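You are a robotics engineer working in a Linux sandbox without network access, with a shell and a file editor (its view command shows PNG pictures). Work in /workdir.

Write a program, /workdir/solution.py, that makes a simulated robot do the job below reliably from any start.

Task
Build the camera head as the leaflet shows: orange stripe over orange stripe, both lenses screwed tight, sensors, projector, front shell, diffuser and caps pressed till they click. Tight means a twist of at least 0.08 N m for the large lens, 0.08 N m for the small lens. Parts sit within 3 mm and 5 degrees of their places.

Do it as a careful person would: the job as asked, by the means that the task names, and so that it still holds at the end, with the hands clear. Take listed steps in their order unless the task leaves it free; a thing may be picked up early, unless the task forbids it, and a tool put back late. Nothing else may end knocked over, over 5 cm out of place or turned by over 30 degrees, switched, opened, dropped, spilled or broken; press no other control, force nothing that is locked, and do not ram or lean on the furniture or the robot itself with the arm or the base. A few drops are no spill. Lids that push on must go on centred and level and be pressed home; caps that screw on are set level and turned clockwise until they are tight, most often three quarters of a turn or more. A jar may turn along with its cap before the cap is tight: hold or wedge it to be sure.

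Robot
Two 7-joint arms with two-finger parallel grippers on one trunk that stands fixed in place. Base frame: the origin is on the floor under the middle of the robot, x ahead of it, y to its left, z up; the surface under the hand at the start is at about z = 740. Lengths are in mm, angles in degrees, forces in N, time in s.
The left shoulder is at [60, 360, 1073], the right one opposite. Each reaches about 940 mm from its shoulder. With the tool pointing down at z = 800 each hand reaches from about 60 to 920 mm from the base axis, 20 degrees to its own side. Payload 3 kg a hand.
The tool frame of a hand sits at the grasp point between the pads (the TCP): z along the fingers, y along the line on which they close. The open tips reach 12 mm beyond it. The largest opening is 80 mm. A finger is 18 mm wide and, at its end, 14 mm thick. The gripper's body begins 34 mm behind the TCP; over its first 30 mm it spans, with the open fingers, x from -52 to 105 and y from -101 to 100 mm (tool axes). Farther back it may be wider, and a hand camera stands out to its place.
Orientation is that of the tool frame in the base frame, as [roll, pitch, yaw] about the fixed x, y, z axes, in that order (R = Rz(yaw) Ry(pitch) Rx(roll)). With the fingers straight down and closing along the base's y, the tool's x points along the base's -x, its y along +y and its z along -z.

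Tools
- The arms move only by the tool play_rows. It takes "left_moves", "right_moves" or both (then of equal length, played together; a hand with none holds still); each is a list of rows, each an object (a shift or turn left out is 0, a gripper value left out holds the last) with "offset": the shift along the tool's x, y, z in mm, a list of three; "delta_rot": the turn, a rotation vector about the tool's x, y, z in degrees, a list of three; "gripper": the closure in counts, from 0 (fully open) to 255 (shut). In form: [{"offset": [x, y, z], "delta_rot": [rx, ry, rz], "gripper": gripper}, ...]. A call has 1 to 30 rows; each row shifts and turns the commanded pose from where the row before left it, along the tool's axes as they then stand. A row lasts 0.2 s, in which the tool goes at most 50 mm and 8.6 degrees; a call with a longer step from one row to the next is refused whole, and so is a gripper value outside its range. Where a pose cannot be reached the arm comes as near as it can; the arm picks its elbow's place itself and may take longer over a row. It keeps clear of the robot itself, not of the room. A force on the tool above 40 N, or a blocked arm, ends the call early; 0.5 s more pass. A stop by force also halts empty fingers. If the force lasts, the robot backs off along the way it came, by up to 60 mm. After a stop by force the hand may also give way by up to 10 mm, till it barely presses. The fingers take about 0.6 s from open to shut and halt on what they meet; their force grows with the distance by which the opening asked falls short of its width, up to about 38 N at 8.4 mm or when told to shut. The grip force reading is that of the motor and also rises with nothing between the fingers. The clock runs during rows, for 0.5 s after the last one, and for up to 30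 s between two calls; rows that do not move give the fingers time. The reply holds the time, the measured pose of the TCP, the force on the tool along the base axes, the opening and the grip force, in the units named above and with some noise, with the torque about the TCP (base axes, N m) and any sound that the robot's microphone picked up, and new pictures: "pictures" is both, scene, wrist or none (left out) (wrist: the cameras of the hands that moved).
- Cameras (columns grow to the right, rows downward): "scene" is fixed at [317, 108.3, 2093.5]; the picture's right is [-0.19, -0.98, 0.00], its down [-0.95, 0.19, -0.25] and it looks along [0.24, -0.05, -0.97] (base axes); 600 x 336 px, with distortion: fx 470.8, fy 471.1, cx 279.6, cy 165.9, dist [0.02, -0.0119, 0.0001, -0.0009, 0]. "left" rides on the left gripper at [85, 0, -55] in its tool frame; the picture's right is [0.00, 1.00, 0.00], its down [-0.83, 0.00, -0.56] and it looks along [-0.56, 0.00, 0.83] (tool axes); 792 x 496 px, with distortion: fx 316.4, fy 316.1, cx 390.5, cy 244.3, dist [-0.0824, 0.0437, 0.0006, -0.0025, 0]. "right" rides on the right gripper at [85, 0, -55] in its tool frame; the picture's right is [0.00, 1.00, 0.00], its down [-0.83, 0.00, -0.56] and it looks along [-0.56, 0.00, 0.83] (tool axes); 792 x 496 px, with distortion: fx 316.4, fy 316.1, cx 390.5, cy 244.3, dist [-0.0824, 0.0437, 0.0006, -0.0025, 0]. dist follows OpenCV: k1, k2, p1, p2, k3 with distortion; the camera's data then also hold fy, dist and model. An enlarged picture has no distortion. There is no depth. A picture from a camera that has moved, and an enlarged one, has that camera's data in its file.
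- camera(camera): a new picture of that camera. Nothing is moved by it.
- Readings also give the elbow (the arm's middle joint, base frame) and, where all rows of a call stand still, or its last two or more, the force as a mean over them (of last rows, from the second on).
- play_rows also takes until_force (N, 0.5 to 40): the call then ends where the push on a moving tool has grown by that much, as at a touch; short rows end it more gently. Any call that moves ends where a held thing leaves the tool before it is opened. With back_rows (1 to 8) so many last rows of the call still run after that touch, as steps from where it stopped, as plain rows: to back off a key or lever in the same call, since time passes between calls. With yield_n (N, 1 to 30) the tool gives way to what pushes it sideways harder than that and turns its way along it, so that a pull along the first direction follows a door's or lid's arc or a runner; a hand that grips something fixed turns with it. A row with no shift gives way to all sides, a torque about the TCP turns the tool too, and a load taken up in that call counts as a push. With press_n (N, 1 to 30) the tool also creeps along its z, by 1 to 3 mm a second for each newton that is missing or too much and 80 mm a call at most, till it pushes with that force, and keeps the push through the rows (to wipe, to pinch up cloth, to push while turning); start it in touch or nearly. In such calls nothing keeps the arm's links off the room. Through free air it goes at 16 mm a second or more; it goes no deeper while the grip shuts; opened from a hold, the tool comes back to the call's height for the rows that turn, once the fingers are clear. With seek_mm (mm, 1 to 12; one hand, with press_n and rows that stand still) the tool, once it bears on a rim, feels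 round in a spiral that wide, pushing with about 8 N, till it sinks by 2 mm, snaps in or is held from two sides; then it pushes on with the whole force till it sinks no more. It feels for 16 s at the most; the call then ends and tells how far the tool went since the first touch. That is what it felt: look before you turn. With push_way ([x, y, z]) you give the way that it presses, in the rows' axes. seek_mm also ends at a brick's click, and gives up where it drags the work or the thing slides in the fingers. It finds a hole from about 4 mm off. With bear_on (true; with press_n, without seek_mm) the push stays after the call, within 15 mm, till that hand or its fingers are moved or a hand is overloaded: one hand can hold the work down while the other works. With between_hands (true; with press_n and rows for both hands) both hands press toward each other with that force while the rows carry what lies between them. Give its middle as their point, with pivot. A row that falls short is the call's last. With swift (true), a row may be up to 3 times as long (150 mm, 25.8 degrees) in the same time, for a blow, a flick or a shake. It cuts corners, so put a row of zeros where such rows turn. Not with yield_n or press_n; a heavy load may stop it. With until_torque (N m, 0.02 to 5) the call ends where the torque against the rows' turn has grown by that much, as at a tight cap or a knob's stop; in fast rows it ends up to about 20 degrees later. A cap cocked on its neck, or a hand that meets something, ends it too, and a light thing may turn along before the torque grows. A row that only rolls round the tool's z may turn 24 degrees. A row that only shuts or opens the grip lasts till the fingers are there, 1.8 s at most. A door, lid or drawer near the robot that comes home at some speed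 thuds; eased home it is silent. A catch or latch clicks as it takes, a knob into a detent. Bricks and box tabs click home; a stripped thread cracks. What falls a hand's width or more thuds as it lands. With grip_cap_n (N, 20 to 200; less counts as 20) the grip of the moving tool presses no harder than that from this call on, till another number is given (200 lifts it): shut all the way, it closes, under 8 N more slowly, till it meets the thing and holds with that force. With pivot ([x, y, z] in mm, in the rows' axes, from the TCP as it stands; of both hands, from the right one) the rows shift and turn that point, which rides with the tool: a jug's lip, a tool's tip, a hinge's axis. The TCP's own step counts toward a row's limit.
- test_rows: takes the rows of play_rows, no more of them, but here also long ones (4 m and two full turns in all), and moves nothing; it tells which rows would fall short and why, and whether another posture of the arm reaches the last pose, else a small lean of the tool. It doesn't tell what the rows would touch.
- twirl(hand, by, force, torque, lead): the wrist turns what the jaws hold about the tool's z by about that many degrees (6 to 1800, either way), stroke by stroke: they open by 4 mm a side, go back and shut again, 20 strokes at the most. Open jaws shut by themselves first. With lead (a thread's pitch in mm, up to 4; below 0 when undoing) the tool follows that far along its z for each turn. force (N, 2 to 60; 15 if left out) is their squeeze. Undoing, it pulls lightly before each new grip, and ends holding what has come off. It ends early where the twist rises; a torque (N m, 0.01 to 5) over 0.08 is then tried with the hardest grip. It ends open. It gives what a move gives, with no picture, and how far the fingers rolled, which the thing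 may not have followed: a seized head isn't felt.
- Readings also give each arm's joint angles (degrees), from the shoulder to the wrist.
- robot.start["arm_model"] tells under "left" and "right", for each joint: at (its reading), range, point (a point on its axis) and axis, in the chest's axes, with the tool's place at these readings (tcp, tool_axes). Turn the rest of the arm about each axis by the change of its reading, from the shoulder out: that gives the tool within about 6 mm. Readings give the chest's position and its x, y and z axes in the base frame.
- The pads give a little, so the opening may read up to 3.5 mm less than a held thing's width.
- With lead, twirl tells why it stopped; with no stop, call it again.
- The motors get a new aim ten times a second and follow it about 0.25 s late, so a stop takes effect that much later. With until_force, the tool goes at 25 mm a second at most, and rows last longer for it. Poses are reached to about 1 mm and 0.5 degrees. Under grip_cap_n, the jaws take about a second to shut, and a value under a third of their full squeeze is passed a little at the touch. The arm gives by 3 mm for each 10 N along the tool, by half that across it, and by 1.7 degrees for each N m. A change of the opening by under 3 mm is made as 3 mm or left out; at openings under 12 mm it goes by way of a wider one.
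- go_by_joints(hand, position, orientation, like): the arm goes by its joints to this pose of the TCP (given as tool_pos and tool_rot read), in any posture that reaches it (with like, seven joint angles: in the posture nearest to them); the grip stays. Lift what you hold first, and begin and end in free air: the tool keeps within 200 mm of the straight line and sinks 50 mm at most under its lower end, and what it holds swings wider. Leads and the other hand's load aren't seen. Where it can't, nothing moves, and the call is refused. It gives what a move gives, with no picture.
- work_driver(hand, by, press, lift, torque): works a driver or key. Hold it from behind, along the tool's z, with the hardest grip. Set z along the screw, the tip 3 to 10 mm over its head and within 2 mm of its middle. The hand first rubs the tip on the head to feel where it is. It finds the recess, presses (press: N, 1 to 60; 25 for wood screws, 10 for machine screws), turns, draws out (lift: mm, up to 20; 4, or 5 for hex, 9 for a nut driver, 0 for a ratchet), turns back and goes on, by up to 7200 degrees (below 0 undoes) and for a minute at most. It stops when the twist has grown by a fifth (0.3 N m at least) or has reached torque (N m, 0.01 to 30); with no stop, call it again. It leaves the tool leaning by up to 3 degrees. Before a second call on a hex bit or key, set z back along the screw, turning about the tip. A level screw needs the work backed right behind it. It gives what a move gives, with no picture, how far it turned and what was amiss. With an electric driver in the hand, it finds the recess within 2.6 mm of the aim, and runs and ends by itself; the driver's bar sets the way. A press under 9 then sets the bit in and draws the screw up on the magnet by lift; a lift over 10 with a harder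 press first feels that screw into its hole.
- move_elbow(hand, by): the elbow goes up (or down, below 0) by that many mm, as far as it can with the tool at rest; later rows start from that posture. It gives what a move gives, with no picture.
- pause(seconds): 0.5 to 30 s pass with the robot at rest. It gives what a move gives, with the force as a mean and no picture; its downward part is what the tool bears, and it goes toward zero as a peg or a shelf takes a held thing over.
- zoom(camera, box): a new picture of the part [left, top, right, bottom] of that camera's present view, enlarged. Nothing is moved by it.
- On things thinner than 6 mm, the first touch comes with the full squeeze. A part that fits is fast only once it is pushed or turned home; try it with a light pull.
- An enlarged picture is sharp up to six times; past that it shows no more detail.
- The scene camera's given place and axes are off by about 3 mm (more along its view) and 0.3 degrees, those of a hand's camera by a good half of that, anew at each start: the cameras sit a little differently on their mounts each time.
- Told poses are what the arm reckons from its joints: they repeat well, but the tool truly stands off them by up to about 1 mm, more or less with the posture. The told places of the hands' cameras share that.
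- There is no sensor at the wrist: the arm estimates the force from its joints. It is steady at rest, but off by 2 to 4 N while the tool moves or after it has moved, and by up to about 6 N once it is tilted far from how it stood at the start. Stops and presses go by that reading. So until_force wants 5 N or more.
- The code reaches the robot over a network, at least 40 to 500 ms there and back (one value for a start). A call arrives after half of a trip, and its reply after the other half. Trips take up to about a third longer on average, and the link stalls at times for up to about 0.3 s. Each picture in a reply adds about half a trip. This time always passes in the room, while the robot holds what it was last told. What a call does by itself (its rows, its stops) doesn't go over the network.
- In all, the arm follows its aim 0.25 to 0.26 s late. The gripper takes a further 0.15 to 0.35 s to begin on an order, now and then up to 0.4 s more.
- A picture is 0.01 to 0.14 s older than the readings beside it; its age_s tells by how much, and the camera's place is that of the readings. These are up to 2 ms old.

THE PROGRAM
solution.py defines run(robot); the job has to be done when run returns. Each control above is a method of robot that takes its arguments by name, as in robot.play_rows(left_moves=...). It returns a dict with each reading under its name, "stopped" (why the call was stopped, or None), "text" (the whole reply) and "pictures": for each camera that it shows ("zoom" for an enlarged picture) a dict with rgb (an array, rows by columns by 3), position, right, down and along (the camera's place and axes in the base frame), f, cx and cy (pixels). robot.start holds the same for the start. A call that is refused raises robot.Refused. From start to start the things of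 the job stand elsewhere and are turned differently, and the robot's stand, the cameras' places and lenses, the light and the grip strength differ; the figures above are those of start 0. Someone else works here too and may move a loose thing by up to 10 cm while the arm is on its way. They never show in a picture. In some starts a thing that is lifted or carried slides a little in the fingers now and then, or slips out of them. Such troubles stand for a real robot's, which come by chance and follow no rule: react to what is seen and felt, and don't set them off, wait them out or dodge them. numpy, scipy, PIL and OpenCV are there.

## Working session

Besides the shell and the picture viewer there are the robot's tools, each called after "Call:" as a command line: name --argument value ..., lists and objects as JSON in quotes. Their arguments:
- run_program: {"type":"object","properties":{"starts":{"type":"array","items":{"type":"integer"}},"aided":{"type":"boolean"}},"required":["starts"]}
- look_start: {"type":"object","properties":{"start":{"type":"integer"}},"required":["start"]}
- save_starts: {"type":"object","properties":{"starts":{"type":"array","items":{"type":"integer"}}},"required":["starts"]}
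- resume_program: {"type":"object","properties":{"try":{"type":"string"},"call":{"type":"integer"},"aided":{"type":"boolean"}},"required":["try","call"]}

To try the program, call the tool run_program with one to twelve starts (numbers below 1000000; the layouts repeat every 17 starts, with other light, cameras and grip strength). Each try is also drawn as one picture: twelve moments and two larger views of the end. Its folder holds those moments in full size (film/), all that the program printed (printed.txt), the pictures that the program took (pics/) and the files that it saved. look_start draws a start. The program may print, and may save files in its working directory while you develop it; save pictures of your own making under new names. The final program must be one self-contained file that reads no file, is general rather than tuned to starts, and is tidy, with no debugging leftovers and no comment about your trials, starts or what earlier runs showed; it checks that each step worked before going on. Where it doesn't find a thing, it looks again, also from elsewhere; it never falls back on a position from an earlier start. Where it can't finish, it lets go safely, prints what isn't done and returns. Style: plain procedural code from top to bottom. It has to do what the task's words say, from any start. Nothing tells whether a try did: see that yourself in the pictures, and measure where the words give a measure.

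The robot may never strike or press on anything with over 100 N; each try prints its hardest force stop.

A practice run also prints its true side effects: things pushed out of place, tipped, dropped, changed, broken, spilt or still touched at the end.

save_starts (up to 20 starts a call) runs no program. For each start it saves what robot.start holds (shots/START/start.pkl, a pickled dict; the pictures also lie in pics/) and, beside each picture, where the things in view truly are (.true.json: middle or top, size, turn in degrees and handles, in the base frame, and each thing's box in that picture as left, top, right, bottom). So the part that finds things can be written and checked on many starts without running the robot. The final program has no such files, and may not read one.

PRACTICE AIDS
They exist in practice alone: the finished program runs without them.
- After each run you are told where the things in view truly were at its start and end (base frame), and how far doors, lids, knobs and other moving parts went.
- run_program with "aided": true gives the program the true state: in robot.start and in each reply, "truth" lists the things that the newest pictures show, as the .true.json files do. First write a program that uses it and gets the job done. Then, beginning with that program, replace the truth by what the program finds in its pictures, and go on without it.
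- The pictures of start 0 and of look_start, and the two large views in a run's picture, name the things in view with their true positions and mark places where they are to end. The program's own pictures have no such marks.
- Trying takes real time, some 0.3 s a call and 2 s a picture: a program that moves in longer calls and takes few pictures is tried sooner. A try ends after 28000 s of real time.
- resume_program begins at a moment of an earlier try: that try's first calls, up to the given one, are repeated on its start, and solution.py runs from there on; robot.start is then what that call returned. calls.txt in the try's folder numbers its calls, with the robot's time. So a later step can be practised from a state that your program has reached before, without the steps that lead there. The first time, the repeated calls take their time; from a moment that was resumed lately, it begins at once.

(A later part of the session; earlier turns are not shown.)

```bash
cd /workdir && cat src/c_fit.py src/c_see.py
```

```text
# ---------------------------------------------------------------- fitting a shape to the edges in a picture


def project(pic, points):
    C = apply(inv(pic['T']), points)
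    return pic['f'] * C[..., :2] / np.maximum(C[..., 2:], 1.0) + (pic['cx'], pic['cy'])


def on_plane(pic, uv, z):
    """Where the rays through these pixels meet the level plane at the height z."""
    uv = (np.asarray(uv, float) - (pic['cx'], pic['cy'])) / pic['f']
    rays = np.concatenate([uv, np.ones_like(uv[..., :1])], -1) @ pic['T'][:3, :3].T
    eye = pic['T'][:3, 3]
    return eye + rays * (z - eye[2]) / np.minimum(rays[..., 2:], -1e-3)


def hidden(points, eye, solids, T, grow):
    """Which of the points the solids at the pose T hide from the eye."""
    points, eye = apply(inv(T), points), apply(inv(T), eye)
    d = eye - points
    d[np.abs(d) < 1e-6] = 1e-6
    out = np.zeros(len(points), bool)
    for x, y, hx, hy, z0, z1, is_round in solids:
        a = (np.array([x - hx, y - hy, z0]) - grow - points) / d
        b = (np.array([x + hx, y + hy, z1]) + grow - points) / d
        near, far = np.minimum(a, b).max(1), np.maximum(a, b).min(1)
        if is_round:
            e = points[:, :2] - (x, y)
            dd = (d[:, :2] ** 2).sum(1)
            mid = -(e * d[:, :2]).sum(1) / dd
            half = np.sqrt(np.maximum(mid ** 2 - ((e ** 2).sum(1) - (hx + grow) ** 2) / dd, 0))
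            near, far = np.maximum(near, mid - half), np.minimum(far, mid + half)
        out |= np.maximum(near, 0) < np.minimum(far, 1)
    return out


def contour(model, eye):
    """Points, directions and weights of the model's edges as they show from the eye, in the model's frame."""
    E = model['edges']
    points, along, n1, n2, r = E[:, :3], E[:, 3:6], E[:, 6:9], E[:, 9:12], E[:, 12:]
    view = unit(eye - points)
    a, b = (n1 * view).sum(1) > 0, (n2 * view).sum(1) > 0
    out = unit(np.cross(along, view))
    out *= np.sign((out * (n1 + n2)).sum(1, keepdims=True))
    crease = a & b
    out[crease] = unit(n1 + n2)[crease]
    points, along, weight = [points + r * out], [along], [np.where(crease & (r[:, 0] > 0), 0.3, 1.0) * (a | b)]
    for x, y, radius, _, z0, z1, is_round in model['solids']:
        if is_round:
            e = eye[:2] - (x, y)
            spread = np.arccos(radius / max(norm(e), radius))
            z = np.linspace(z0 + 0.7, z1 - 0.7, 2 + int((z1 - z0) / 1.6))
            for angle in np.arctan2(e[1], e[0]) + np.array([-spread, spread]):
                points.append(np.stack([0 * z + x + radius * np.cos(angle), 0 * z + y + radius * np.sin(angle), z], 1))
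                along.append(np.tile(Z, (len(z), 1)))
                weight.append(np.full(len(z), float(spread > 0.3)))
    return np.vstack(points), np.vstack(along), np.concatenate(weight)


def visible_edges(pic, model, T, covers, pivot):
    """The edge samples in view: pixels, normals, weights, pixels per mm, and their shift for a twist about pivot."""
    eye = pic['T'][:3, 3]
    points, along, weight = contour(model, apply(inv(T), eye))
    points, along = apply(T, points), along @ T[:3, :3].T
    uv = project(pic, points)
    height, width = pic['tone'].shape[:2]
    scale = pic['f'] / norm(points - eye, axis=1)
    tangent = project(pic, points + along) - uv
    keep = (weight > 0) & (uv > 4).all(1) & (uv < (width - 5, height - 5)).all(1) & (norm(tangent, axis=1) > 0.25 * scale)
    keep &= ~hidden(points, eye, model['solids'], T, -0.45)
    for solids, at in covers:
        keep &= ~hidden(points, eye, solids, at, 0.8)
    points, uv, weight, scale = points[keep], uv[keep], weight[keep], scale[keep]
    normal = unit(tangent[keep])[:, ::-1] * (1, -1)
    local = apply(inv(pivot), points)
    shifts = [((project(pic, apply(pivot @ twist(0.01 * d), local)) - uv) * normal).sum(1) / 0.01 for d in np.eye(6)]
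    return uv, normal, weight, scale, np.array(shifts).T


def edge_profiles(pic, uv, normal, reach):
    """How strongly the colour changes across each edge sample, from -reach to reach pixels, in units of the grain."""
    s = np.arange(-reach - 1, reach + 2)
    tangent = normal[:, ::-1] * (1, -1)
    total = 0
    for k in (-3, -1.5, 0, 1.5, 3):
        at = (uv + k * tangent)[:, None] + s[None, :, None] * normal[:, None]
        total = total + cv2.remap(pic['tone'], at.astype(np.float32), None, cv2.INTER_LINEAR, borderMode=cv2.BORDER_REPLICATE)
    return norm(total[:, 2:] - total[:, :-2], axis=2) / 5


def tone_of(rgb):
    """The picture smoothed a little and scaled so that its grain gives changes of about 1 in the edge profiles."""
    tone = cv2.GaussianBlur(np.sqrt(rgb.astype(np.float32) + 8), (0, 0), 0.9)
    streaks = cv2.blur(tone, (7, 1))
    return tone / max(np.percentile(norm(streaks[2::4] - streaks[:-2:4], axis=2), 40), 0.03)


def nearest_edges(strength, sigma):
    """For each profile the offset of its best peak near the middle, and how clear that peak is (0 to 1)."""
    reach = strength.shape[1] // 2
    s = np.arange(-reach, reach + 1)
    peak = np.zeros(strength.shape, bool)
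    peak[:, 1:-1] = (strength[:, 1:-1] >= strength[:, :-2]) & (strength[:, 1:-1] > strength[:, 2:])
    score = peak * strength / (strength + 15) * np.exp(-0.5 * (s / sigma[:, None]) ** 2)
    best = np.clip(score.argmax(1), 1, 2 * reach - 1)
    rows = np.arange(len(best))
    a, b, c = strength[rows, best - 1], strength[rows, best], strength[rows, best + 1]
    offset = s[best] + np.clip(0.5 * (a - c) / np.minimum(a - 2 * b + c, -1e-6), -0.5, 0.5)
    contrast = np.maximum(b - np.minimum(strength[:, :4].mean(1), strength[:, -4:].mean(1)), 0) / (1.8 + 0.15 * b)
    return offset, contrast ** 4 / (contrast ** 4 + 1) * (score.max(1) > 0)


def search_edges(pic, model, T, covers, pivot, span):
    """The twist within +-span, out of a grid, that lays the most edge samples on edges of the picture.

    An edge counts by how much it stands out from the calmer of its two sides."""
    uv, normal, weight, scale, shifts = visible_edges(pic, model, T, covers, pivot)
    if len(uv) < 15:
        return np.zeros(6)
    pixels = np.sqrt((shifts ** 2).mean(0)) * span
    step = max(0.2 * scale.mean(), 1.0)
    while np.prod(2 * np.ceil(pixels / step) + 1) > 12000:
        step *= 1.2
    axes = [np.linspace(-s, s, 2 * int(np.ceil(p / step)) + 1) for s, p in zip(span, pixels)]
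    grid = np.array(list(itertools.product(*axes)))
    aside = int(2 * step + scale.mean()) + 2
    reach = int((np.abs(shifts) @ span).max()) + 2
    strength = edge_profiles(pic, uv, normal, reach + aside) ** 2
    strength = cv2.GaussianBlur(strength / (strength + 25), (0, 0), sigmaX=step, sigmaY=1e-3)
    strength = strength[:, aside:-aside] - np.minimum(strength[:, :-2 * aside], strength[:, 2 * aside:])
    index = np.rint(grid @ shifts.T).astype(int) + reach
    score = strength[np.arange(len(uv)), index] @ weight
    return grid[np.argmax(score * (1 - 0.03 * ((grid / np.maximum(span, 1e-6)) ** 2).sum(1)))]


def fit(views, T, span, slack, axes=None):
    """The pose near T that matches the views, each (picture, model, covers), and the share of edges that match.

    span is the range that is searched and slack the doubt about T, both as twists about axes (T's own by default).
    """
    pivot = T if axes is None else axes
    local = inv(pivot) @ T
    span, slack = np.array(span, float), np.array(slack, float)
    d = np.zeros(6)
    for share in (1.0, 0.3) if span.any() else ():
        at = pivot @ twist(d)
        d = d + search_edges(views[0][0], views[0][1], at @ local, views[0][2], at, share * span)
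    matched = 0.0
    for sigma in (0.9, 0.6, 0.4, 0.3, 0.3, 0.25):
        H, g = np.diag(1 / slack ** 2), -d / slack ** 2
        hits = total = 0.0
        at = pivot @ twist(d)
        for pic, model, covers in views:
            uv, normal, weight, scale, shifts = visible_edges(pic, model, at @ local, covers, at)
            if len(uv) < 15:
                continue
            width = np.maximum(sigma * scale, 1.2)
            error, clear = nearest_edges(edge_profiles(pic, uv, normal, int(3 * width.max()) + 4), width)
            w = weight * clear / (1 + (2 * error / width) ** 2) / (0.3 * scale) ** 2
            H, g = H + shifts.T @ (shifts * w[:, None]), g + shifts.T @ (w * error)
            hits += (weight * (np.abs(error) < 1.2 * width) * np.minimum(1.3 * clear, 1)).sum()
            total += weight.sum()
        d = d + np.linalg.solve(H, g)
        matched = hits / max(total, 1)
    return pivot @ twist(d) @ local, matched


# ---------------------------------------------------------------- finding the parts in a picture

HUES = {'yellow': (-110, -66), 'orange': (-66, -24), 'red': (-24, 25), 'purple': (25, 88), 'blue': (112, 180)}


def colour_masks(rgb, table):
    """Where the picture shows each hue, white, dark, and anything at all but the table, which has the given colour."""
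    level = np.log(cv2.GaussianBlur(rgb.astype(np.float32), (0, 0), 0.8) + 6) - np.log(table + 6)
    tint = level[..., ::2] - level[..., 1:2]
    light = (level + np.log((table + 6) / (table[1] + 6))).max(2)
    chroma = tint - (0.24, 0.15)
    hue, vivid = np.degrees(np.arctan2(chroma[..., 1], chroma[..., 0])), norm(chroma, axis=2) > 0.17
    masks = {name: vivid & (light > -1.1) & (low <= hue) & (hue < high) for name, (low, high) in HUES.items()}
    masks['white'] = ~vivid & (light > 0.1)
    masks['dark'] = light < -0.45
    masks['thing'] = (norm(cv2.GaussianBlur(tint, (0, 0), 0.6), axis=2) > 0.16) | (light < -1.05) | (light > 0.45)
    return masks


def masks_of(pic):
    """The colour masks, taken against the green of the table as this picture shows it."""
    if 'masks' not in pic:
        rgb = cv2.blur(pic['rgb'], (5, 5))[::4, ::4].reshape(-1, 3).astype(float)
        tint = np.log((rgb[:, ::2] + 6) / (rgb[:, 1:2] + 6))
        green = (tint[:, 0] < -0.15) & (tint[:, 1] < -0.07) & (tint[:, 0] > -0.5)
        pic['masks'] = colour_masks(pic['rgb'], np.median(rgb[green], 0) if green.mean() > 0.02 else np.array([92.0, 120, 101]))
    return pic['masks']


def pieces(mask, least):
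    """The connected pieces of the mask, with small gaps closed, each as the (column, row) of its pixels."""
    mask = cv2.morphologyEx(mask.astype(np.uint8), cv2.MORPH_CLOSE, np.ones((3, 3)))
    count, labels, stats, _ = cv2.connectedComponentsWithStats(mask)
    return [np.argwhere(labels == i)[:, ::-1] for i in range(1, count) if stats[i, cv2.CC_STAT_AREA] >= least]


def hull(uv):
    return cv2.convexHull(np.asarray(uv, np.float32))[:, 0]


def centre(polygon):
    m = cv2.moments(polygon)
    return np.array([m['m10'], m['m01']]) / max(m['m00'], 1e-6)


def area_of(pic, *polygons):
    mask = np.zeros(pic['rgb'].shape[:2], np.uint8)
    for polygon in polygons:
        cv2.fillConvexPoly(mask, np.rint(np.clip(polygon, -9999, 9999)).astype(np.int32), 1)
    return mask > 0


def mask_of(pic, solids, T, grow=0.0):
    solids = np.array(solids) + grow * np.array([0, 0, 1, 1, -1, 1, 0])
    return area_of(pic, *[hull(project(pic, apply(T, outline([solid])))) for solid in solids])


def steep(pic, uv):
    """Whether the camera looks down steeply enough at these pixels to tell places on the table."""
    return unit(on_plane(pic, uv, TABLE) - pic['T'][:3, 3])[..., 2] < -0.66


def shade(pic, polygon):
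    """Tells things without a hue apart: the big shells are grey, small things black or silver by their rim."""
    if cv2.contourArea(on_plane(pic, polygon, TABLE)[:, :2].astype(np.float32)) > 4000:
        return 'grey'
    middle = centre(polygon)
    rim = area_of(pic, middle + 0.92 * (polygon - middle)) & ~area_of(pic, middle + 0.76 * (polygon - middle))
    return 'black' if masks_of(pic)['dark'][rim].sum() > 0.6 * rim.sum() else 'silver'


def patches(pic, known):
    """The outlines of the things on the table, each with its colour, but for the known ones, each (solids, pose)."""
    masks = masks_of(pic)
    things = masks['thing'] & ~np.any([mask_of(pic, solids, T, 1.5) for solids, T in known], 0)
    hand = mask_of(pic, *pic['fingers'], 2)
    height, width = hand.shape
    for uv in pieces(things | hand, 60):
        at = uv[:, 1], uv[:, 0]
        if (uv < 2).any() or (uv > (width - 3, height - 3)).any() or hand[at].any() or not steep(pic, uv.mean(0)):
            continue
        whole, inside = hull(uv), np.zeros_like(hand)
        inside[at] = True
        shares = {colour: masks[colour][at].mean() for colour in HUES}
        main = max(shares, key=shares.get)
        yield whole, main if shares[main] > 0.22 else shade(pic, whole)
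        # Things that touch in the picture come apart by their hues.
        tinted = [(hull(piece), colour) for colour in HUES for piece in pieces(inside & masks[colour], 150)]
        tinted = [patch for patch in tinted if cv2.contourArea(patch[0]) < 0.6 * cv2.contourArea(whole)]
        if tinted:
            yield from tinted
            rest = inside & ~area_of(pic, *[polygon for polygon, _ in tinted])
            for piece in pieces(cv2.morphologyEx(rest.astype(np.uint8), cv2.MORPH_OPEN, np.ones((7, 7))), 150):
                yield hull(piece), shade(pic, hull(piece))


def rests(name):
    """The ways in which the part can rest on the table: upright or, if it is small, on one of its sides."""
    yaws = () if PARTS[name]['size'][0] > 100 else (0, 90) if PARTS[name]['turn'] > 90 else (0,)
    return [frame()] + [resting(name, frame(pitch=90) @ frame(yaw=yaw)) for yaw in yaws]


def match_outline(pic, polygon, name, rest):
    """By what share the part's outline covers the polygon at best, and its pose for that."""
    points = apply(rest, outline(solids_of(name)))
    if PARTS[name]['colour'] == 'silver' and upright(rest):
        points = points[points[:, 2] > points[:, 2].max() - 1]  # its sides mirror the table
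    z = TABLE + points[:, 2].mean()
    goal, area = on_plane(pic, centre(polygon), z), cv2.contourArea(polygon)

    def tried(yaw):
        T = frame((*goal[:2], TABLE), yaw)
        for _ in range(2):
            T[:3, 3] += goal - on_plane(pic, centre(hull(project(pic, apply(T, points)))), z)
        seen = hull(project(pic, apply(T, points)))
        common = cv2.intersectConvexConvex(seen, polygon)[0]
        return common / (area + cv2.contourArea(seen) - common), yaw, T @ rest

    if not 0.4 < area / cv2.contourArea(hull(project(pic, points + (*goal[:2], TABLE)))) < 2.5:
        return 0.0, frame()
    period = min(PARTS[name]['turn'], 180) if upright(rest) else 360
    best = max(map(tried, np.arange(0, period + 1, 10)), key=lambda t: t[0])
    if period:
        best = max(map(tried, best[1] + np.arange(-6, 7, 1.5)), key=lambda t: t[0])
    return best[0], best[2]


def fit_level(views, model, T, shift, turn, rise=0.02):
    """Fits a thing that rests on something level to the views, each (picture, covers): it may be shifted and turned."""
    axes = frame(apply(T, outline(model['solids'])).mean(0))
    return fit([(pic, model, covers) for pic, covers in views], T, (shift, shift, 0, 0, 0, turn),
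               (shift + 1, shift + 1, rise, 0.01, 0.01, turn + 1), axes)


def free_turn(name, T, turn):
    return turn if PARTS[name]['turn'] or lying(T) else 0


def mark_shows(pic, name, T):
    """How much more of the part's mark shows where it should than at the other end, from -1 to 1."""
    colour, solid = PARTS[name]['mark']
    places = [mask_of(pic, [solid], T @ frame(yaw=yaw)) for yaw in (0, 180)]
    here, there = [masks_of(pic)[colour][place].sum() / (place.sum() + 1) for place in places]
    return here - there


def recognise(pic, name, T, covers, shift, turn, either_way=True):
    """Fits the part near T, with either_way also reversed; gives its pose and the share of edges that match."""
    guesses = [T, reversed_pose(name, T)] if either_way else [T]
    fits = [fit_level([(pic, covers)], model_of(name), guess, shift, free_turn(name, T, turn)) for guess in guesses]
    if len(fits) == 1:
        return fits[0]
    if PARTS[name]['mark'] and upright(T):
        return max(fits, key=lambda f: f[1] + 2 * mark_shows(pic, name, f[0]))
    # Of two poses that fit, the one that accounts for more edges is the right one.
    merit = [matched * visible_edges(pic, model_of(name), P, covers, P)[2].sum() ** 0.4 for P, matched in fits]
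    return fits[int(merit[1] > 1.07 * merit[0])]


def sightings(pic, names, known=()):
    """For each thing in the picture, which of these parts it may be: {name: (score, pose)}."""
    out = []
    for polygon, colour in patches(pic, known):
        may_be = {}
        for name in names:
            for rest in rests(name) if PARTS[name]['colour'] == colour or name == BASE else ():
                overlap, T = match_outline(pic, polygon, name, rest)
                if overlap > (0.85 if PARTS[name]['colour'] == 'grey' else 0.62):
                    T, matched = recognise(pic, name, T, [pic['fingers'], *known], 2, 14 if lying(T) else 5, lying(T) or PARTS[name]['mark'])
                    if overlap * matched > may_be.get(name, (0.3,))[0]:
                        may_be[name] = overlap * matched, T
        if may_be:
            out.append(may_be)
    return out


def identify(seen, names):
    """Shares the names out among the things that were sighted, one each; gives {name: (score, pose)}."""
    places, groups = [], []
    for may_be in seen:
        name = max(may_be, key=lambda n: may_be[n][0])
        place = middle_of(name, may_be[name][1])[:2]
        near = [i for i, p in enumerate(places) if norm(p - place) < 16]
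        if near:
            groups[near[0]].append(may_be)
        else:
            places.append(place)
            groups.append([may_be])
    scores = np.array([[sum(m[n][0] for m in group if n in m) / (len(group) + 0.2) for n in names] for group in groups])
    out = {}
    for i, j in zip(*linear_sum_assignment(-scores.reshape(-1, len(names)))):
        if scores[i, j] > 0.3:
            poses = [m[names[j]] for m in groups[i] if names[j] in m]
            stands = sum(score * (1 if upright(T) else -0.8) for score, T in poses) > 0
            out[names[j]] = max((p for p in poses if upright(p[1]) == stands), key=lambda p: p[0])
    return out


def white_edge(pic):
    """The edge nearest to the robot of anything big and white in the picture, as points on the table."""
    masks = masks_of(pic)
    edge = []
    for uv in pieces(masks['thing'] & ~mask_of(pic, *pic['fingers'], 4), 3000):
        white = on_plane(pic, uv[masks['white'][uv[:, 1], uv[:, 0]]], TABLE)[:, :2]
        white = white[(white[:, 0] > 650) & (norm(white - pic['T'][:2, 3], axis=1) < 480)]
        if len(white) > 1500:
            strip = np.rint(white[:, 1] / 6)
            edge += [white[strip == k][white[strip == k, 0].argmin()] for k in np.unique(strip)]
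    return edge


def leaflet_points(edge):
    """Points on the leaflet, whose foot is the longest straight part of the white edge; it leans away from the robot."""
    if len(edge) < 20:
        return np.zeros((0, 3))
    edge = np.array(edge)
    best = np.zeros(len(edge), bool)
    for yaw in np.arange(-35, 35.1, 0.5):
        depth = edge @ frame(yaw=yaw)[:2, 0]
        near = np.abs(depth[:, None] - depth) < 4
        if near.sum(1).max() > best.sum():
            best, T = near[near.sum(1).argmax()], frame(yaw=yaw)
    depth, along = (edge[best] @ T[:2, :2]).T
    along = along[np.abs(along - np.median(along)) < 420]
    unseen = max(420 - np.ptp(along), 0)
    across = np.linspace(along.min() - unseen, along.max() + unseen, 45)
    front = [(0.48 * h, y, h) for h in range(0, 275, 10) for y in across]
    sides = [(x, y, h) for x in range(0, 200, 10) for h in range(0, min(2 * x, 275), 12) for y in across[[0, -1]]]
    return apply(T, np.array(front + sides) + (depth.mean() - 4, 0, TABLE))
```

```bash
cd /workdir && cat src/d_motion.py src/e_find.py
```

```text
# ---------------------------------------------------------------- the arms and the room that they have

HANDS = ('left', 'right')
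SIDE = {'left': 1, 'right': -1}
MOUNT = frame((85, 0, -55), 0, -np.degrees(np.arctan2(85, 125))) @ frame(yaw=90)
# Palm, camera with its stalk, the box opposite, and the wrist, in the tool frame.
BODY = np.array([box(22, 101, -70, -34), box(30, 104, -110, -70), box(13, 14, -88, -51, (87, 0)), box(6, 14, -80, -57, (105, 0)),
                 box(25, 5, -104, -72, (52, 0)), box(14, 17, -86, -47, (-39, 0)), box(40, 42, -148, -105, (-32, 48)),
                 box(48, 48, -260, -105)], float)
BODY_CORNERS = outline(BODY)
GIVE = 0.3  # mm per N along the tool


def other(hand):
    return 'right' if hand == 'left' else 'left'


def reading(hand, key):
    return S['reply'][f'{hand}_{key}']


def measured(hand):
    T = frame(reading(hand, 'tool_pos'))
    T[:3, :3] = Rotation.from_euler('xyz', reading(hand, 'tool_rot'), degrees=True).as_matrix()
    return T


def bearing(hand, T):
    d = T[:3, 3] - S['shoulder'][hand]
    return np.degrees(np.arctan2(d[1], d[0]))


def wrist_turn(hand, T):
    """The tool's yaw against the arm's bearing, counted from the middle of the last joint's range."""
    return wrap(yaw_of(T) - bearing(hand, T) + 45 * SIDE[hand])


def wrist_of(hand, T):
    """The way from the shoulder to the wrist at this pose of the tool."""
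    axis = T[:3, 2]
    d = T[:3, 3] - 207 * axis - S['shoulder'][hand]
    return d - 88 * unit(d - axis * (d @ axis))


def stretch(hand, T):
    """How far the wrist is from the shoulder; the straight arm spans 719 mm."""
    return norm(wrist_of(hand, T))


def wrist_bend(hand, T):
    """How far the tool is bent in from the line of the forearm, and how far to the side, with the elbow up."""
    d = wrist_of(hand, T)
    at_wrist = np.arccos(min((d @ d + 393 ** 2 - 327 ** 2) / (2 * 393 * norm(d)), 1))
    forearm = 78 + np.degrees(np.arcsin(unit(d)[2]) - at_wrist)
    outward, sideways, up = T[:3, 2] @ frame(yaw=np.degrees(np.arctan2(d[1], d[0])))[:3, :3]
    return forearm - np.degrees(np.arctan2(outward, -up)), abs(np.degrees(np.arcsin(sideways)))


def in_reach(hand, T, spare=0.0):
    return 260 < stretch(hand, T) < 708 - spare and abs(wrist_turn(hand, T)) < 156 - spare


def drawn_in(hand, T, distance):
    return frame(-distance * frame(yaw=bearing(hand, T))[:3, 0]) @ T


def obstacles(*but):
    """Points in all that stands on the table."""
    but += S['held'][:1] if S['held'] else ()
    return np.vstack([S['leaflet']] + [apply(T, filled(solids_of(name))) for name, T in S['at'].items() if name not in but])


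def distance(points, solids, T):
    """The least distance of the points from the solids at the pose T, up to 40 mm."""
    points = apply(inv(T), points)
    middle = np.c_[solids[:, :2], solids[:, 4:6].mean(1)]
    half = np.c_[solids[:, 2:4], np.ptp(solids[:, 4:6], axis=1) / 2]
    points = points[((points > (middle - half).min(0) - 40) & (points < (middle + half).max(0) + 40)).all(1)]
    return norm(np.maximum(np.abs(points[:, None] - middle) - half, 0), axis=2).min(initial=40)


def room(T, gap, points):
    """How far the hand stays from the points, and its body from the table."""
    above_table = apply(T, BODY_CORNERS)[:, 2].min() - TABLE
    return min(distance(points, hand_solids(gap)[1:], T), distance(points, BODY, T), above_table)


# ---------------------------------------------------------------- moving


def counts(gap):
    return int(np.clip(round(255 * (1 - gap / 80)), 0, 255))


def play(hand, rows, **options):
    """Plays the rows; tells whether they ran to their end."""
    for i in range(0, len(rows), 30):
        S['reply'] = S['robot'].play_rows(**{f'{hand}_moves': rows[i:i + 30]}, **options)
        S['clicked'] |= 'snap' in S['reply']['text'] or 'click' in S['reply']['text']
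        if S['reply']['stopped']:
            log('stopped', S['reply']['stopped'], quiet='until_force' in options and 'changed by as much' in S['reply']['stopped'])
            S['aim'][hand] = measured(hand)
            return False
    return True


def set_gap(hand, gap):
    if not play(hand, [{'gripper': counts(gap)}]):
        play(hand, [{'gripper': counts(gap)}])


def between(hand, a, b, step):
    """Poses from a to b on a straight line, turning the way that the wrist allows; b alone if the two are the same."""
    turn = wrist_turn(hand, b) + bearing(hand, b) - wrist_turn(hand, a) - bearing(hand, a)
    rest = untwist(inv(frame(yaw=turn) @ a) @ b)[3:]
    n = int(max(1, np.ceil(norm(b[:3, 3] - a[:3, 3]) / step), np.ceil((abs(turn) + norm(rest)) / 8.4)))
    poses = []
    for s in np.arange(1, n + 1) / n:
        T = frame(yaw=s * turn) @ a @ twist(np.r_[0, 0, 0, s * rest])
        T[:3, 3] = a[:3, 3] + s * (b[:3, 3] - a[:3, 3])
        poses.append(T)
    return poses


def path(hand, stops, step):
    return [stops[0]] + [T for a, b in zip(stops, stops[1:]) for T in between(hand, a, b, step)]


def move(hand, *targets, step=40.0, **options):
    """Goes through the targets in straight lines; tells whether nothing stopped it."""
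    poses = path(hand, [S['aim'][hand], *targets], step)
    steps = [untwist(inv(a) @ b) for a, b in zip(poses, poses[1:])]
    S['aim'][hand] = poses[-1]
    return play(hand, [{'offset': d[:3].tolist(), 'delta_rot': d[3:].tolist()} for d in steps], **options)


def go(hand, *targets, step=40.0):
    """A move through free air that comes to rest at each target; tells whether it got there.

    Rows count from the pose that was last commanded, which readings show only with some scatter; so the aim is
    drawn a part of the way toward the reading, and all the way if the hand ends wide of it."""
    for _ in range(2):
        if not move(hand, *[T for T in targets for _ in range(2)], step=step):
            return False
        error = untwist(inv(targets[-1]) @ measured(hand))
        wide = max(norm(error[:3]), 2 * norm(error[3:]))
        S['aim'][hand] = targets[-1] @ twist(error * (1 if wide > 1.8 else 0.3))
        if wide <= 1.8:
            return True
        log('wide', hand, error.round(1), round(stretch(hand, targets[-1])), round(wrist_turn(hand, targets[-1])), targets[-1], reading(hand, 'joint angles'), S['reply']['text'][-300:].split('\n')[-1], quiet=wide < 4)
        targets = targets[-1:]
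    return wide < 4


def lower(hand, T, step):
    """Goes straight down to T, or till it touches something; gives how far above T it ends."""
    if not move(hand, T, step=step, until_force=8) and 'measured one' not in S['reply']['stopped']:
        S['aim'][hand] = at_height(T, measured(hand)[2, 3])
    return measured(hand)[2, 3] - T[2, 3]


def route(hand, goal):
    """Stops on a way to the goal, up, across and down, that keeps the hand and its load clear and within reach."""
    start, points, gap = S['aim'][hand], obstacles(), reading(hand, 'finger_gap')
    load = (solids_of(S['held'][0]), S['held'][1]) if S['held'] else None
    lowest = max(start[2, 3], goal[2, 3])
    if norm(start[:2, 3] - goal[:2, 3]) > 100:
        lowest = max(lowest, TABLE + 55 + (norm(load[1][:3, 3]) if load else 70))
    best = None
    for z, pull in itertools.product(lowest + np.arange(0, 240, 15), (0, 120)):
        a, b = at_height(start, z), at_height(goal, z)
        stops = [a, *[drawn_in(hand, T, pull) for T in (a, b) if pull and T[0, 3] > 600], b]
        poses = path(hand, stops, 20)
        clear = min(min(room(T, gap, points), distance(points, load[0], T @ load[1]) if load else 40) for T in poses)
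        merit = min(clear, 12) - max(0, max(stretch(hand, T) for T in poses) - 712)
        if best is None or merit > best[0] + 1:
            best = merit, stops
        if merit >= 12:
            break
    log('route', round(best[0], 1), quiet=best[0] > 6)
    stops = [start, *best[1], goal]
    return [b for a, b in zip(stops, stops[1:]) if norm(untwist(inv(a) @ b)) > 1] or [goal]


def travel(hand, goal):
    """Clears the other hand out of the way, then goes to the goal; tells whether it got there."""
    park(other(hand))
    S['parked'].discard(hand)
    return go(hand, *route(hand, goal), goal, step=30 if S['held'] else 45)


def elbow_astray(hand):
    return abs(reading(hand, 'joint angles')[2]) > 65


def park(hand):
    """Takes the hand to its own side, and brings the elbow back up if it has swung round."""
    if hand not in S['parked']:
        T = tool_pose((380, 440 * SIDE[hand], TABLE + 230))
        if go(hand, *route(hand, T), step=45) and elbow_astray(hand):
            log('ELBOW', hand, reading(hand, 'joint angles'))
            S['reply'] = S['robot'].go_by_joints(hand=hand, position=T[:3, 3].tolist(), orientation=[180, 0, 180],
                                                 like=S['robot'].start[f'{hand}_joint angles'])
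            S['aim'][hand] = measured(hand)
            log('now', reading(hand, 'joint angles'), measured(hand))
        S['parked'].add(hand)


# ---------------------------------------------------------------- the hand cameras


def snap(hand, points=None):
    """A picture without distortion, enlarged on the points if some are given."""
    lens_data = S['robot'].start['pictures'][hand]
    size = np.array(lens_data['rgb'].shape[1::-1], float)
    low, high = np.zeros(2), size
    tool = measured(hand)
    if points is not None:
        uv = np.clip(project(dict(lens_data, T=tool @ S['mount'][hand]), points), 0, size)
        half = size * np.clip((np.ptp(uv, axis=0) / size).max() * 0.53, 1 / 12, 0.5)
        middle = np.clip((uv.max(0) + uv.min(0)) / 2, half, size - half)
        low, high = middle - half, middle + half
    picture = S['robot'].zoom(camera=hand, box=[int(v) for v in np.r_[low, high]])['pictures']['zoom']
    axes = np.stack([picture['right'], picture['down'], picture['along']], 1)
    tool[:3, :3] = Rotation.from_matrix(axes @ MOUNT[:3, :3].T).as_matrix()
    S['n'] = S.get('n', 0) + 1  # log
    return {'n': S['n'], 'rgb': picture['rgb'], 'tone': tone_of(picture['rgb']), 'f': picture['f'], 'cx': picture['cx'], 'cy': picture['cy'],
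            'T': tool @ S['mount'][hand], 'tool': tool, 'fingers': (hand_solids(reading(hand, 'finger_gap')), tool)}


def calibrate(hand):
    """Finds how the camera sits on its mount from where it sees the finger pads at two openings."""
    views = []
    for gap in (72, 14):
        set_gap(hand, gap)
        gap = reading(hand, 'finger_gap')
        pic = snap(hand, apply(measured(hand), outline([box(16, gap / 2 + 18, -8, 14)])))
        views.append((dict(pic, T=MOUNT), finger_pads(gap), []))
    guess = twist(search_edges(*views[0][:2], frame(), [], frame(), np.array([6.0, 6, 6, 0, 0, 0])))
    T, matched = fit(views, guess, np.zeros(6), (4, 4, 4, 0.15, 0.15, 0.15), guess @ frame(MOUNT[:3, 3]))
    S['mount'][hand] = inv(T) @ MOUNT
    log('calibrated', hand, round(matched, 2), (S['mount'][hand][:3, 3] - MOUNT[:3, 3]).round(2))
    return matched > 0.6


# ---------------------------------------------------------------- looking for the parts, and measuring them

VIEWPOINTS = [(690, 200), (550, 330), (400, 200), (690, -200), (550, -330), (400, -200),
              (560, -60), (700, -420), (330, -400), (300, 60), (700, 420), (330, 400), (740, 30)]


def look_down(x, y):
    """A wide picture of the table from about 300 mm above this place."""
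    hand = 'left' if y > 0 else 'right'
    T = tool_pose((x + 72, y, TABLE + 260), 0, 12)
    while stretch(hand, T) > 700:
        T = drawn_in(hand, T, 15)
    set_gap(hand, 0)
    travel(hand, T)
    return snap(hand)


def find(names, first=(), least=0):
    """Looks from more and more places till these parts are found; from the least number also for the leaflet."""
    known = [name for name in S['at'] if name not in names and name not in S['lost']]
    seen, edge, found = [], [], {}
    for count, (x, y) in enumerate([*first, *VIEWPOINTS], 1):
        pic = look_down(x, y)
        log('look', x, y, keep=pic)
        if count <= least:
            edge += white_edge(pic)
            S['leaflet'] = leaflet_points(edge)
        for may_be in sightings(pic, names, [(solids_of(BASE), S['at'][BASE])] if BASE in known else []):
            name = max(may_be, key=lambda n: may_be[n][0])
            place = middle_of(name, may_be[name][1])[None]
            if all(distance(place, solids_of(n), S['at'][n]) > 6 for n in known):
                seen.append(may_be)
        found = identify(seen, names)
        if count >= least and all(name in found and found[name][0] > 0.72 - 0.03 * count for name in names):
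            break
    for name, (score, T) in found.items():
        S['at'][name] = T
        S['lost'].discard(name)
        S['turned'].discard(name)
        log('found', name, round(score, 2), T, count)
    return len(found) == len(names) and (BASE not in names or check_stripe())


def find_again(name):
    """Looks for a part that is not where it was, first around that place."""
    near = [S['at'][name][:2, 3] + shift for shift in ((-70, 0), (-30, 130), (-30, -130))]
    return find([name], near)


def around(solids, T, margin):
    """Corner points of a box that holds the solids with a margin."""
    corners, margins = outline(solids), np.array([margin, margin, margin / 3])
    return apply(T, list(itertools.product(*zip(corners.min(0) - margins, corners.max(0) + margins))))


def covers(pic, but):
    """All that may hide the named part in the picture."""
    poses = {name: T for name, T in S['at'].items() if name != BASE and name not in S['lost']}
    if but != BASE:
        poses.update({name: seat_of(name) for name in S['fitted']})
    if S['held'] and S['held'][0] != but:
        poses[S['held'][0]] = pic['tool'] @ S['held'][1]
    return [pic['fingers']] + [(PARTS[name]['model']['solids'], T) for name, T in poses.items() if name != but]


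def inspect(hand, name, either_way=False):
    """Takes a close picture of a part and measures its place; gives the picture, or None if the part is not there."""
    pic = snap(hand, around(solids_of(name), S['at'][name], 12))
    T, matched = recognise(pic, name, S['at'][name], covers(pic, name), 8, 16 if lying(S['at'][name]) else 7, either_way)
    log('inspect', name, round(matched, 2), T, untwist(inv(S['at'][name]) @ T)[[0, 1, 5]].round(1), keep=pic)
    if matched < 0.55:
        S['lost'].add(name)
        return None
    S['at'][name] = raised(T, (middle_of(name, S['at'][name]) - middle_of(name, T))[2])
    return pic


def open_views(hand, T, shifts):
    """Those of the tool's poses, shifted level from T away from its camera and sideways, that it can take."""
    points, axes = obstacles(), frame(yaw=yaw_of(T))[:3, :2]
    poses = [frame(axes @ shift) @ T for shift in shifts]
    return [P for P in poses if in_reach(hand, P) and room(P, reading(hand, 'finger_gap'), points) > 8]


def check_stripe():
    """Looks at the back shell's long sides till its stripe shows, which tells its ends apart."""
    for height, yaw, hand in itertools.product((110, 160), (90, -90), sorted(HANDS, key=lambda h: h in S['parked'])):
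        T = S['at'][BASE] @ tool_pose((0, 0, height), yaw) @ frame((35, 0, 0))
        if in_reach(hand, T, 10) and room(T, 0, obstacles()) > 12:
            set_gap(hand, 0)
            pic = travel(hand, T) and inspect(hand, BASE, either_way=True)
            log('stripe', pic and round(mark_shows(pic, BASE, S['at'][BASE]), 3), keep=pic or None)
            if pic and mark_shows(pic, BASE, S['at'][BASE]) > 0.015:
                S['lost'].discard(BASE)
                return True
    return False


def seen_in_hand(hand):
    """The held part's pose in the tool frame as the camera sees it, or None.

    Between the pads it can slide downward and swing; it is taken to have gone far only if that fits clearly better."""
    name, held = S['held']
    pic = snap(hand, around(solids_of(name), measured(hand) @ held, 12))
    model = squeezed(model_of(name), 0.956) if 'bumper' in name else model_of(name)
    views, T = [(pic, model, covers(pic, name))], pic['tool'] @ S['seen']
    sideways = 12 * max(abs(pic['tool'][2, 0]), abs((S['taken at'] @ inv(held))[2, 0]))
    near = fit(views, T, (0, 0, 1.5, 0, 1.5, 0), (0.3 + sideways / 6, 0.3, 2, 0.3, 2, 0.3), pic['tool'])
    far = fit(views, T, (2 + sideways, 0, 13, 0, 9, 0), (1 + sideways, 0.3, 13, 0.3, 9, 0.3), pic['tool'])
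    T, matched = far if far[1] > near[1] + 0.08 else near
    log('in hand', round(near[1], 2), round(far[1], 2), untwist(inv(pic['tool']) @ T @ inv(held))[[0, 2, 4]].round(2), keep=pic)
    return inv(pic['tool']) @ T if matched > 0.55 else None
```

```bash
cd /workdir && cat src/e_plan.py src/z_log.py
```

```text
# ---------------------------------------------------------------- choosing grips and places

TILTS = (0, 8, -8, 15, -15, 22, -22, 30, -28, 38)


def width(name, G):
    """The part's width between the pads with the grip G, which is the tool's pose in the part's frame."""
    return PARTS[name]['size'][0 if abs(G[0, 1]) > 0.7 else 1]


def tip_depth(tilt):
    return 12 * np.cos(np.radians(tilt)) + 9 * abs(np.sin(np.radians(tilt)))


def grip(name, yaw, tilt):
    """A grip from above; a tilted tool stands higher, so that its tips reach no lower."""
    x, z = PARTS[name]['grip']
    return tool_pose((x, 0, max(z, solids_of(name)[:, 5].max() - 28) + max(tip_depth(tilt) - 12, 0)), yaw, tilt)


def lowest_tcp(tilt):
    """The least height over the table at which the tips and the hand's body clear it."""
    return max(tip_depth(tilt) + 2, 4.2 - apply(tool_pose((0, 0, 0), 0, tilt), BODY_CORNERS)[:, 2].min())


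def side_grips(name, T, tilts=None):
    """Grips on a part that rests at T on its side or on its head, with the camera toward the end that is to come up.

    Without tilts they are those for turning it up: the hand leans so that it can lean a quarter turn the other way."""
    middle = middle_of(name, T)
    half_height = middle[2] - apply(T, outline(solids_of(name)))[:, 2].min()
    if lying(T):
        yaws, half_length = [np.degrees(np.arctan2(T[1, 2], T[0, 2]))], PARTS[name]['size'][2] / 2
    else:
        yaws, half_length = yaw_of(T) + np.arange(0, 360, min(PARTS[name]['turn'], 180) or 15), PARTS[name]['size'][0] / 2
    grips = []
    for yaw, tilt in itertools.product(yaws, tilts or [-35 if 'lens' in name else -32]):
        ahead = 0 if tilts or not lying(T) else np.clip(lowest_tcp(tilt + 90) - half_length, 0, 0.4 * half_length)
        above = max(lowest_tcp(tilt) - half_height, half_height - 14, 0)
        grips.append(inv(T) @ frame(middle, yaw) @ tool_pose((ahead, 0, above), 180, tilt))
    return grips


def let_go_height(name):
    """The circuit board is let go on its pins just above its seat, where the fingers still clear the walls."""
    return 2.3 if name == 'circuit board' else 0.0


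def strain(hand, T, gap, points, least):
    """How awkward the pose is, the more so if it has failed before; infinite if it is out of reach or leaves the
    hand less than the least room."""
    if not in_reach(hand, T, 4) or not in_reach(hand, raised(T, 50), 4):
        return np.inf
    clear = room(T, gap, points)
    if clear < least:
        return np.inf
    bend, aside = wrist_bend(hand, T)
    turn = abs(wrist_turn(hand, T)) + np.degrees(np.arctan2(aside, max(bend, 0) + 20))
    failures = sum(h == hand and norm(untwist(inv(P) @ T)) < 25 for h, P in S['failed'])
    return (max(stretch(hand, T) - 675, 0) / 2 + max(turn - 120, 0) / 2 + turn / 30 + 3 * max(aside / 2 - bend - 5, 0)
            + abs(tilt_of(T)) + 3 * max(least + 7 - clear, 0) + 35 * failures)


def pick_strain(hand, name, T, G, points):
    """The strain of a grip on the part at T, with a small price on a change of hand or yaw, so that plans last."""
    change = 6 if hand in S['parked'] else min(abs(wrap(yaw_of(T @ G) - yaw_of(S['aim'][hand]))) / 10, 5)
    return strain(hand, T @ G, width(name, G) + 9, points, 3) + change


def best_seat(hand, name, G, points):
    """The least strain with which the hand brings the part to its seat with this grip, and the part's turn there."""
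    is_round = PARTS[name]['turn'] == 0
    options = [(np.inf, 0)]
    for turn in range(0, 360, 15 if is_round else max(PARTS[name]['turn'], 180)):
        T = raised(seat_of(name, turn), let_go_height(name)) @ G
        askew = abs(wrap(yaw_of(T) - yaw_of(S['at'][BASE]), 180)) if is_round else 0
        if askew < 38:
            options.append((strain(hand, T, width(name, G) + 7, points, 2 if is_round else 0.1) + askew / 6, turn))
    return min(options)


def fitting_grips(name):
    """The grips with which the part can go in: a lens needs an upright tool, a part that clicks nearly so."""
    yaws = (90, -90) if name == 'heat block' else (0, 180) if PARTS[name]['turn'] else range(0, 360, 15)
    tilts = TILTS[:1 if 'lens' in name else 3 if PARTS[name]['clicks'] else 7]
    return [grip(name, yaw, tilt) for tilt in tilts for yaw in yaws]


def seat_in_reach(name):
    points = obstacles(name)
    return any(best_seat(hand, name, G, points)[0] < np.inf for G in fitting_grips(name) for hand in HANDS)


def fitting_plan(name, T, points):
    """The best (cost, hand, grip) that takes the part from the pose T to its seat."""
    best = np.inf, None, None
    for G, hand in itertools.product(fitting_grips(name), HANDS):
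        cost = pick_strain(hand, name, T, G, points) + (3 * abs(tilt_of(G)) if PARTS[name]['clicks'] else 0)
        if cost < best[0]:
            best = min(best, (cost + best_seat(hand, name, G, points)[0], hand, G), key=cost_of)
    return best


def lifting_plan(name, T, grips, points):
    """The best (cost, hand, grip) out of these grips that lifts the part from the pose T."""
    return min(((pick_strain(hand, name, T, G, points), hand, G) for hand in HANDS for G in grips), key=cost_of)


def next_plan(name, T, points):
    """The plan that fits the part, or turns it up if it has tipped over."""
    if upright(T):
        return fitting_plan(name, T, points)
    return lifting_plan(name, T, side_grips(name, T), points)


def fetching_plan(name, T, points):
    """The plan that just lifts the part, to set it down in a better place."""
    if not upright(T):
        return lifting_plan(name, T, side_grips(name, T, (0, -10, 10, -20, 20, 30)), points)
    yaws = range(0, 360, 15 if PARTS[name]['turn'] == 0 else 90 if PARTS[name]['size'][0] < 60 else 180)
    return lifting_plan(name, T, [grip(name, yaw, tilt) for yaw in yaws for tilt in TILTS], points)


def cost_of(plan):
    return plan[0]


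def choose(name):
    """What to do next with the part: (whether it goes straight to its seat or is turned up, hand, grip), or None."""
    points, T = obstacles(name), S['at'][name]
    plan, direct = next_plan(name, T, points), True
    if plan[0] > 90:
        cost, hand, G = fetching_plan(name, T, points)
        if cost + (1000 if name in S['set down'] else 60) < plan[0]:
            plan, direct = (cost, hand, G), False
    log('plan', name, direct, round(plan[0], 1), plan[1], None if plan[2] is None else (round(yaw_of(plan[2])), round(tilt_of(plan[2]))))
    return (direct, *plan[1:]) if plan[0] < np.inf else None


def will_be_hemmed_in(name):
    """Whether the growing assembly will leave the hand no room to take this part when its turn comes."""
    before = list(PARTS)[:list(PARTS).index(name)]
    points = np.vstack([obstacles(name, *before)] + [apply(seat_of(n), filled(PARTS[n]['model']['solids'])) for n in before])
    return fetching_plan(name, S['at'][name], points)[0] == np.inf


def ends_in_reach(T):
    """Whether both ends of the back shell at the pose T are well within reach of a hand that points down."""
    return all(any(in_reach(hand, T @ tool_pose((x, 0, 40), yaw), 25) for hand in HANDS for yaw in (0, 180))
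               for x in (-78, 78))


def free_place(hand, name, G, rest):
    """A pose on the table where the hand can set the part down on this rest, and go on from there; or None."""
    points, rest = obstacles(name), raised(rest, max(lowest_tcp(tilt_of(rest @ G)) - 1.9 - (rest @ G)[2, 3], 0))
    radius = norm(apply(rest, outline(solids_of(name)))[:, :2], axis=1).max()
    grid = np.array([(x, y, TABLE) for x in range(380, 740, 20) for y in range(-320, 321, 20)], float)
    clear = KDTree(points[:, :2]).query(grid[:, :2])[0] - radius
    near = S['aim'][hand][:2, 3] if name == BASE else (S['at'][BASE][:2, 3] + (520, 0)) / 2
    order = np.argsort(norm(grid[:, :2] - near, axis=1) + 6 * np.maximum(55 - clear, 0))
    best = np.inf, None
    for k, i in enumerate(order[clear[order] > (-25 if radius > 60 else 15)][::3]):
        if any(norm(P[:2, 3] - grid[i, :2]) < 50 for _, P in S['failed']):
            continue
        for turn in (0, 25, -25, 50, -50, 75, -75, 100, -100, 125, -125, 150, -150, 180):
            T = frame(grid[i], yaw_of(S['aim'][hand]) - yaw_of(rest @ G) + turn) @ rest
            cost = strain(hand, T @ G, width(name, G) + 12, points, 2) - abs(tilt_of(T @ G)) + k + abs(turn) / 20
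            if cost < best[0] and distance(points, solids_of(name), T) > 15:
                if name == BASE:
                    cost += abs(turn) if ends_in_reach(T) else np.inf
                elif name == S['step'] or not upright(T):
                    cost += min(next_plan(name, T, points)[0], 200)
                best = min(best, (cost, T), key=cost_of)
        if best[0] < k + (45 if upright(rest) else 100):
            break
    return best[1]


def log(*items, quiet=False, keep=None):
    if quiet:
        return
    out = []
    for v in items:
        if isinstance(v, np.ndarray) and v.shape == (4, 4):
            v = f'({v[0, 3]:.1f} {v[1, 3]:.1f} {v[2, 3]:.1f} y{yaw_of(v):.1f}' + (f' lean{lean_of(v):.0f})' if 3 < lean_of(v) < 170 else ')')
        elif isinstance(v, np.ndarray):
            v = '[' + ' '.join(f'{x:g}' for x in v.ravel() + 0.0) + ']'
        out.append(str(v))
    if keep is not None:
        import pickle
        out.append(f"#{keep['n']}")
        pickle.dump(({k: v for k, v in keep.items() if k not in ('tone', 'masks', 'rgb')}, {k: v for k, v in S.items() if k in ('at', 'fitted', 'held', 'lost', 'seen', 'taken at')}), open(f"kept{keep['n']}.pkl", 'wb'))
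    if items[0] in ('=====',):
        import pickle
        pickle.dump({k: v for k, v in S.items() if k not in ('robot', 'reply')}, open(f"state_{int(S['reply']['clock'])}.pkl", 'wb'))
    with open('log.txt', 'a') as f:
        f.write(f"{S['reply']['clock']:.0f} " + ' '.join(out) + '\n')
```

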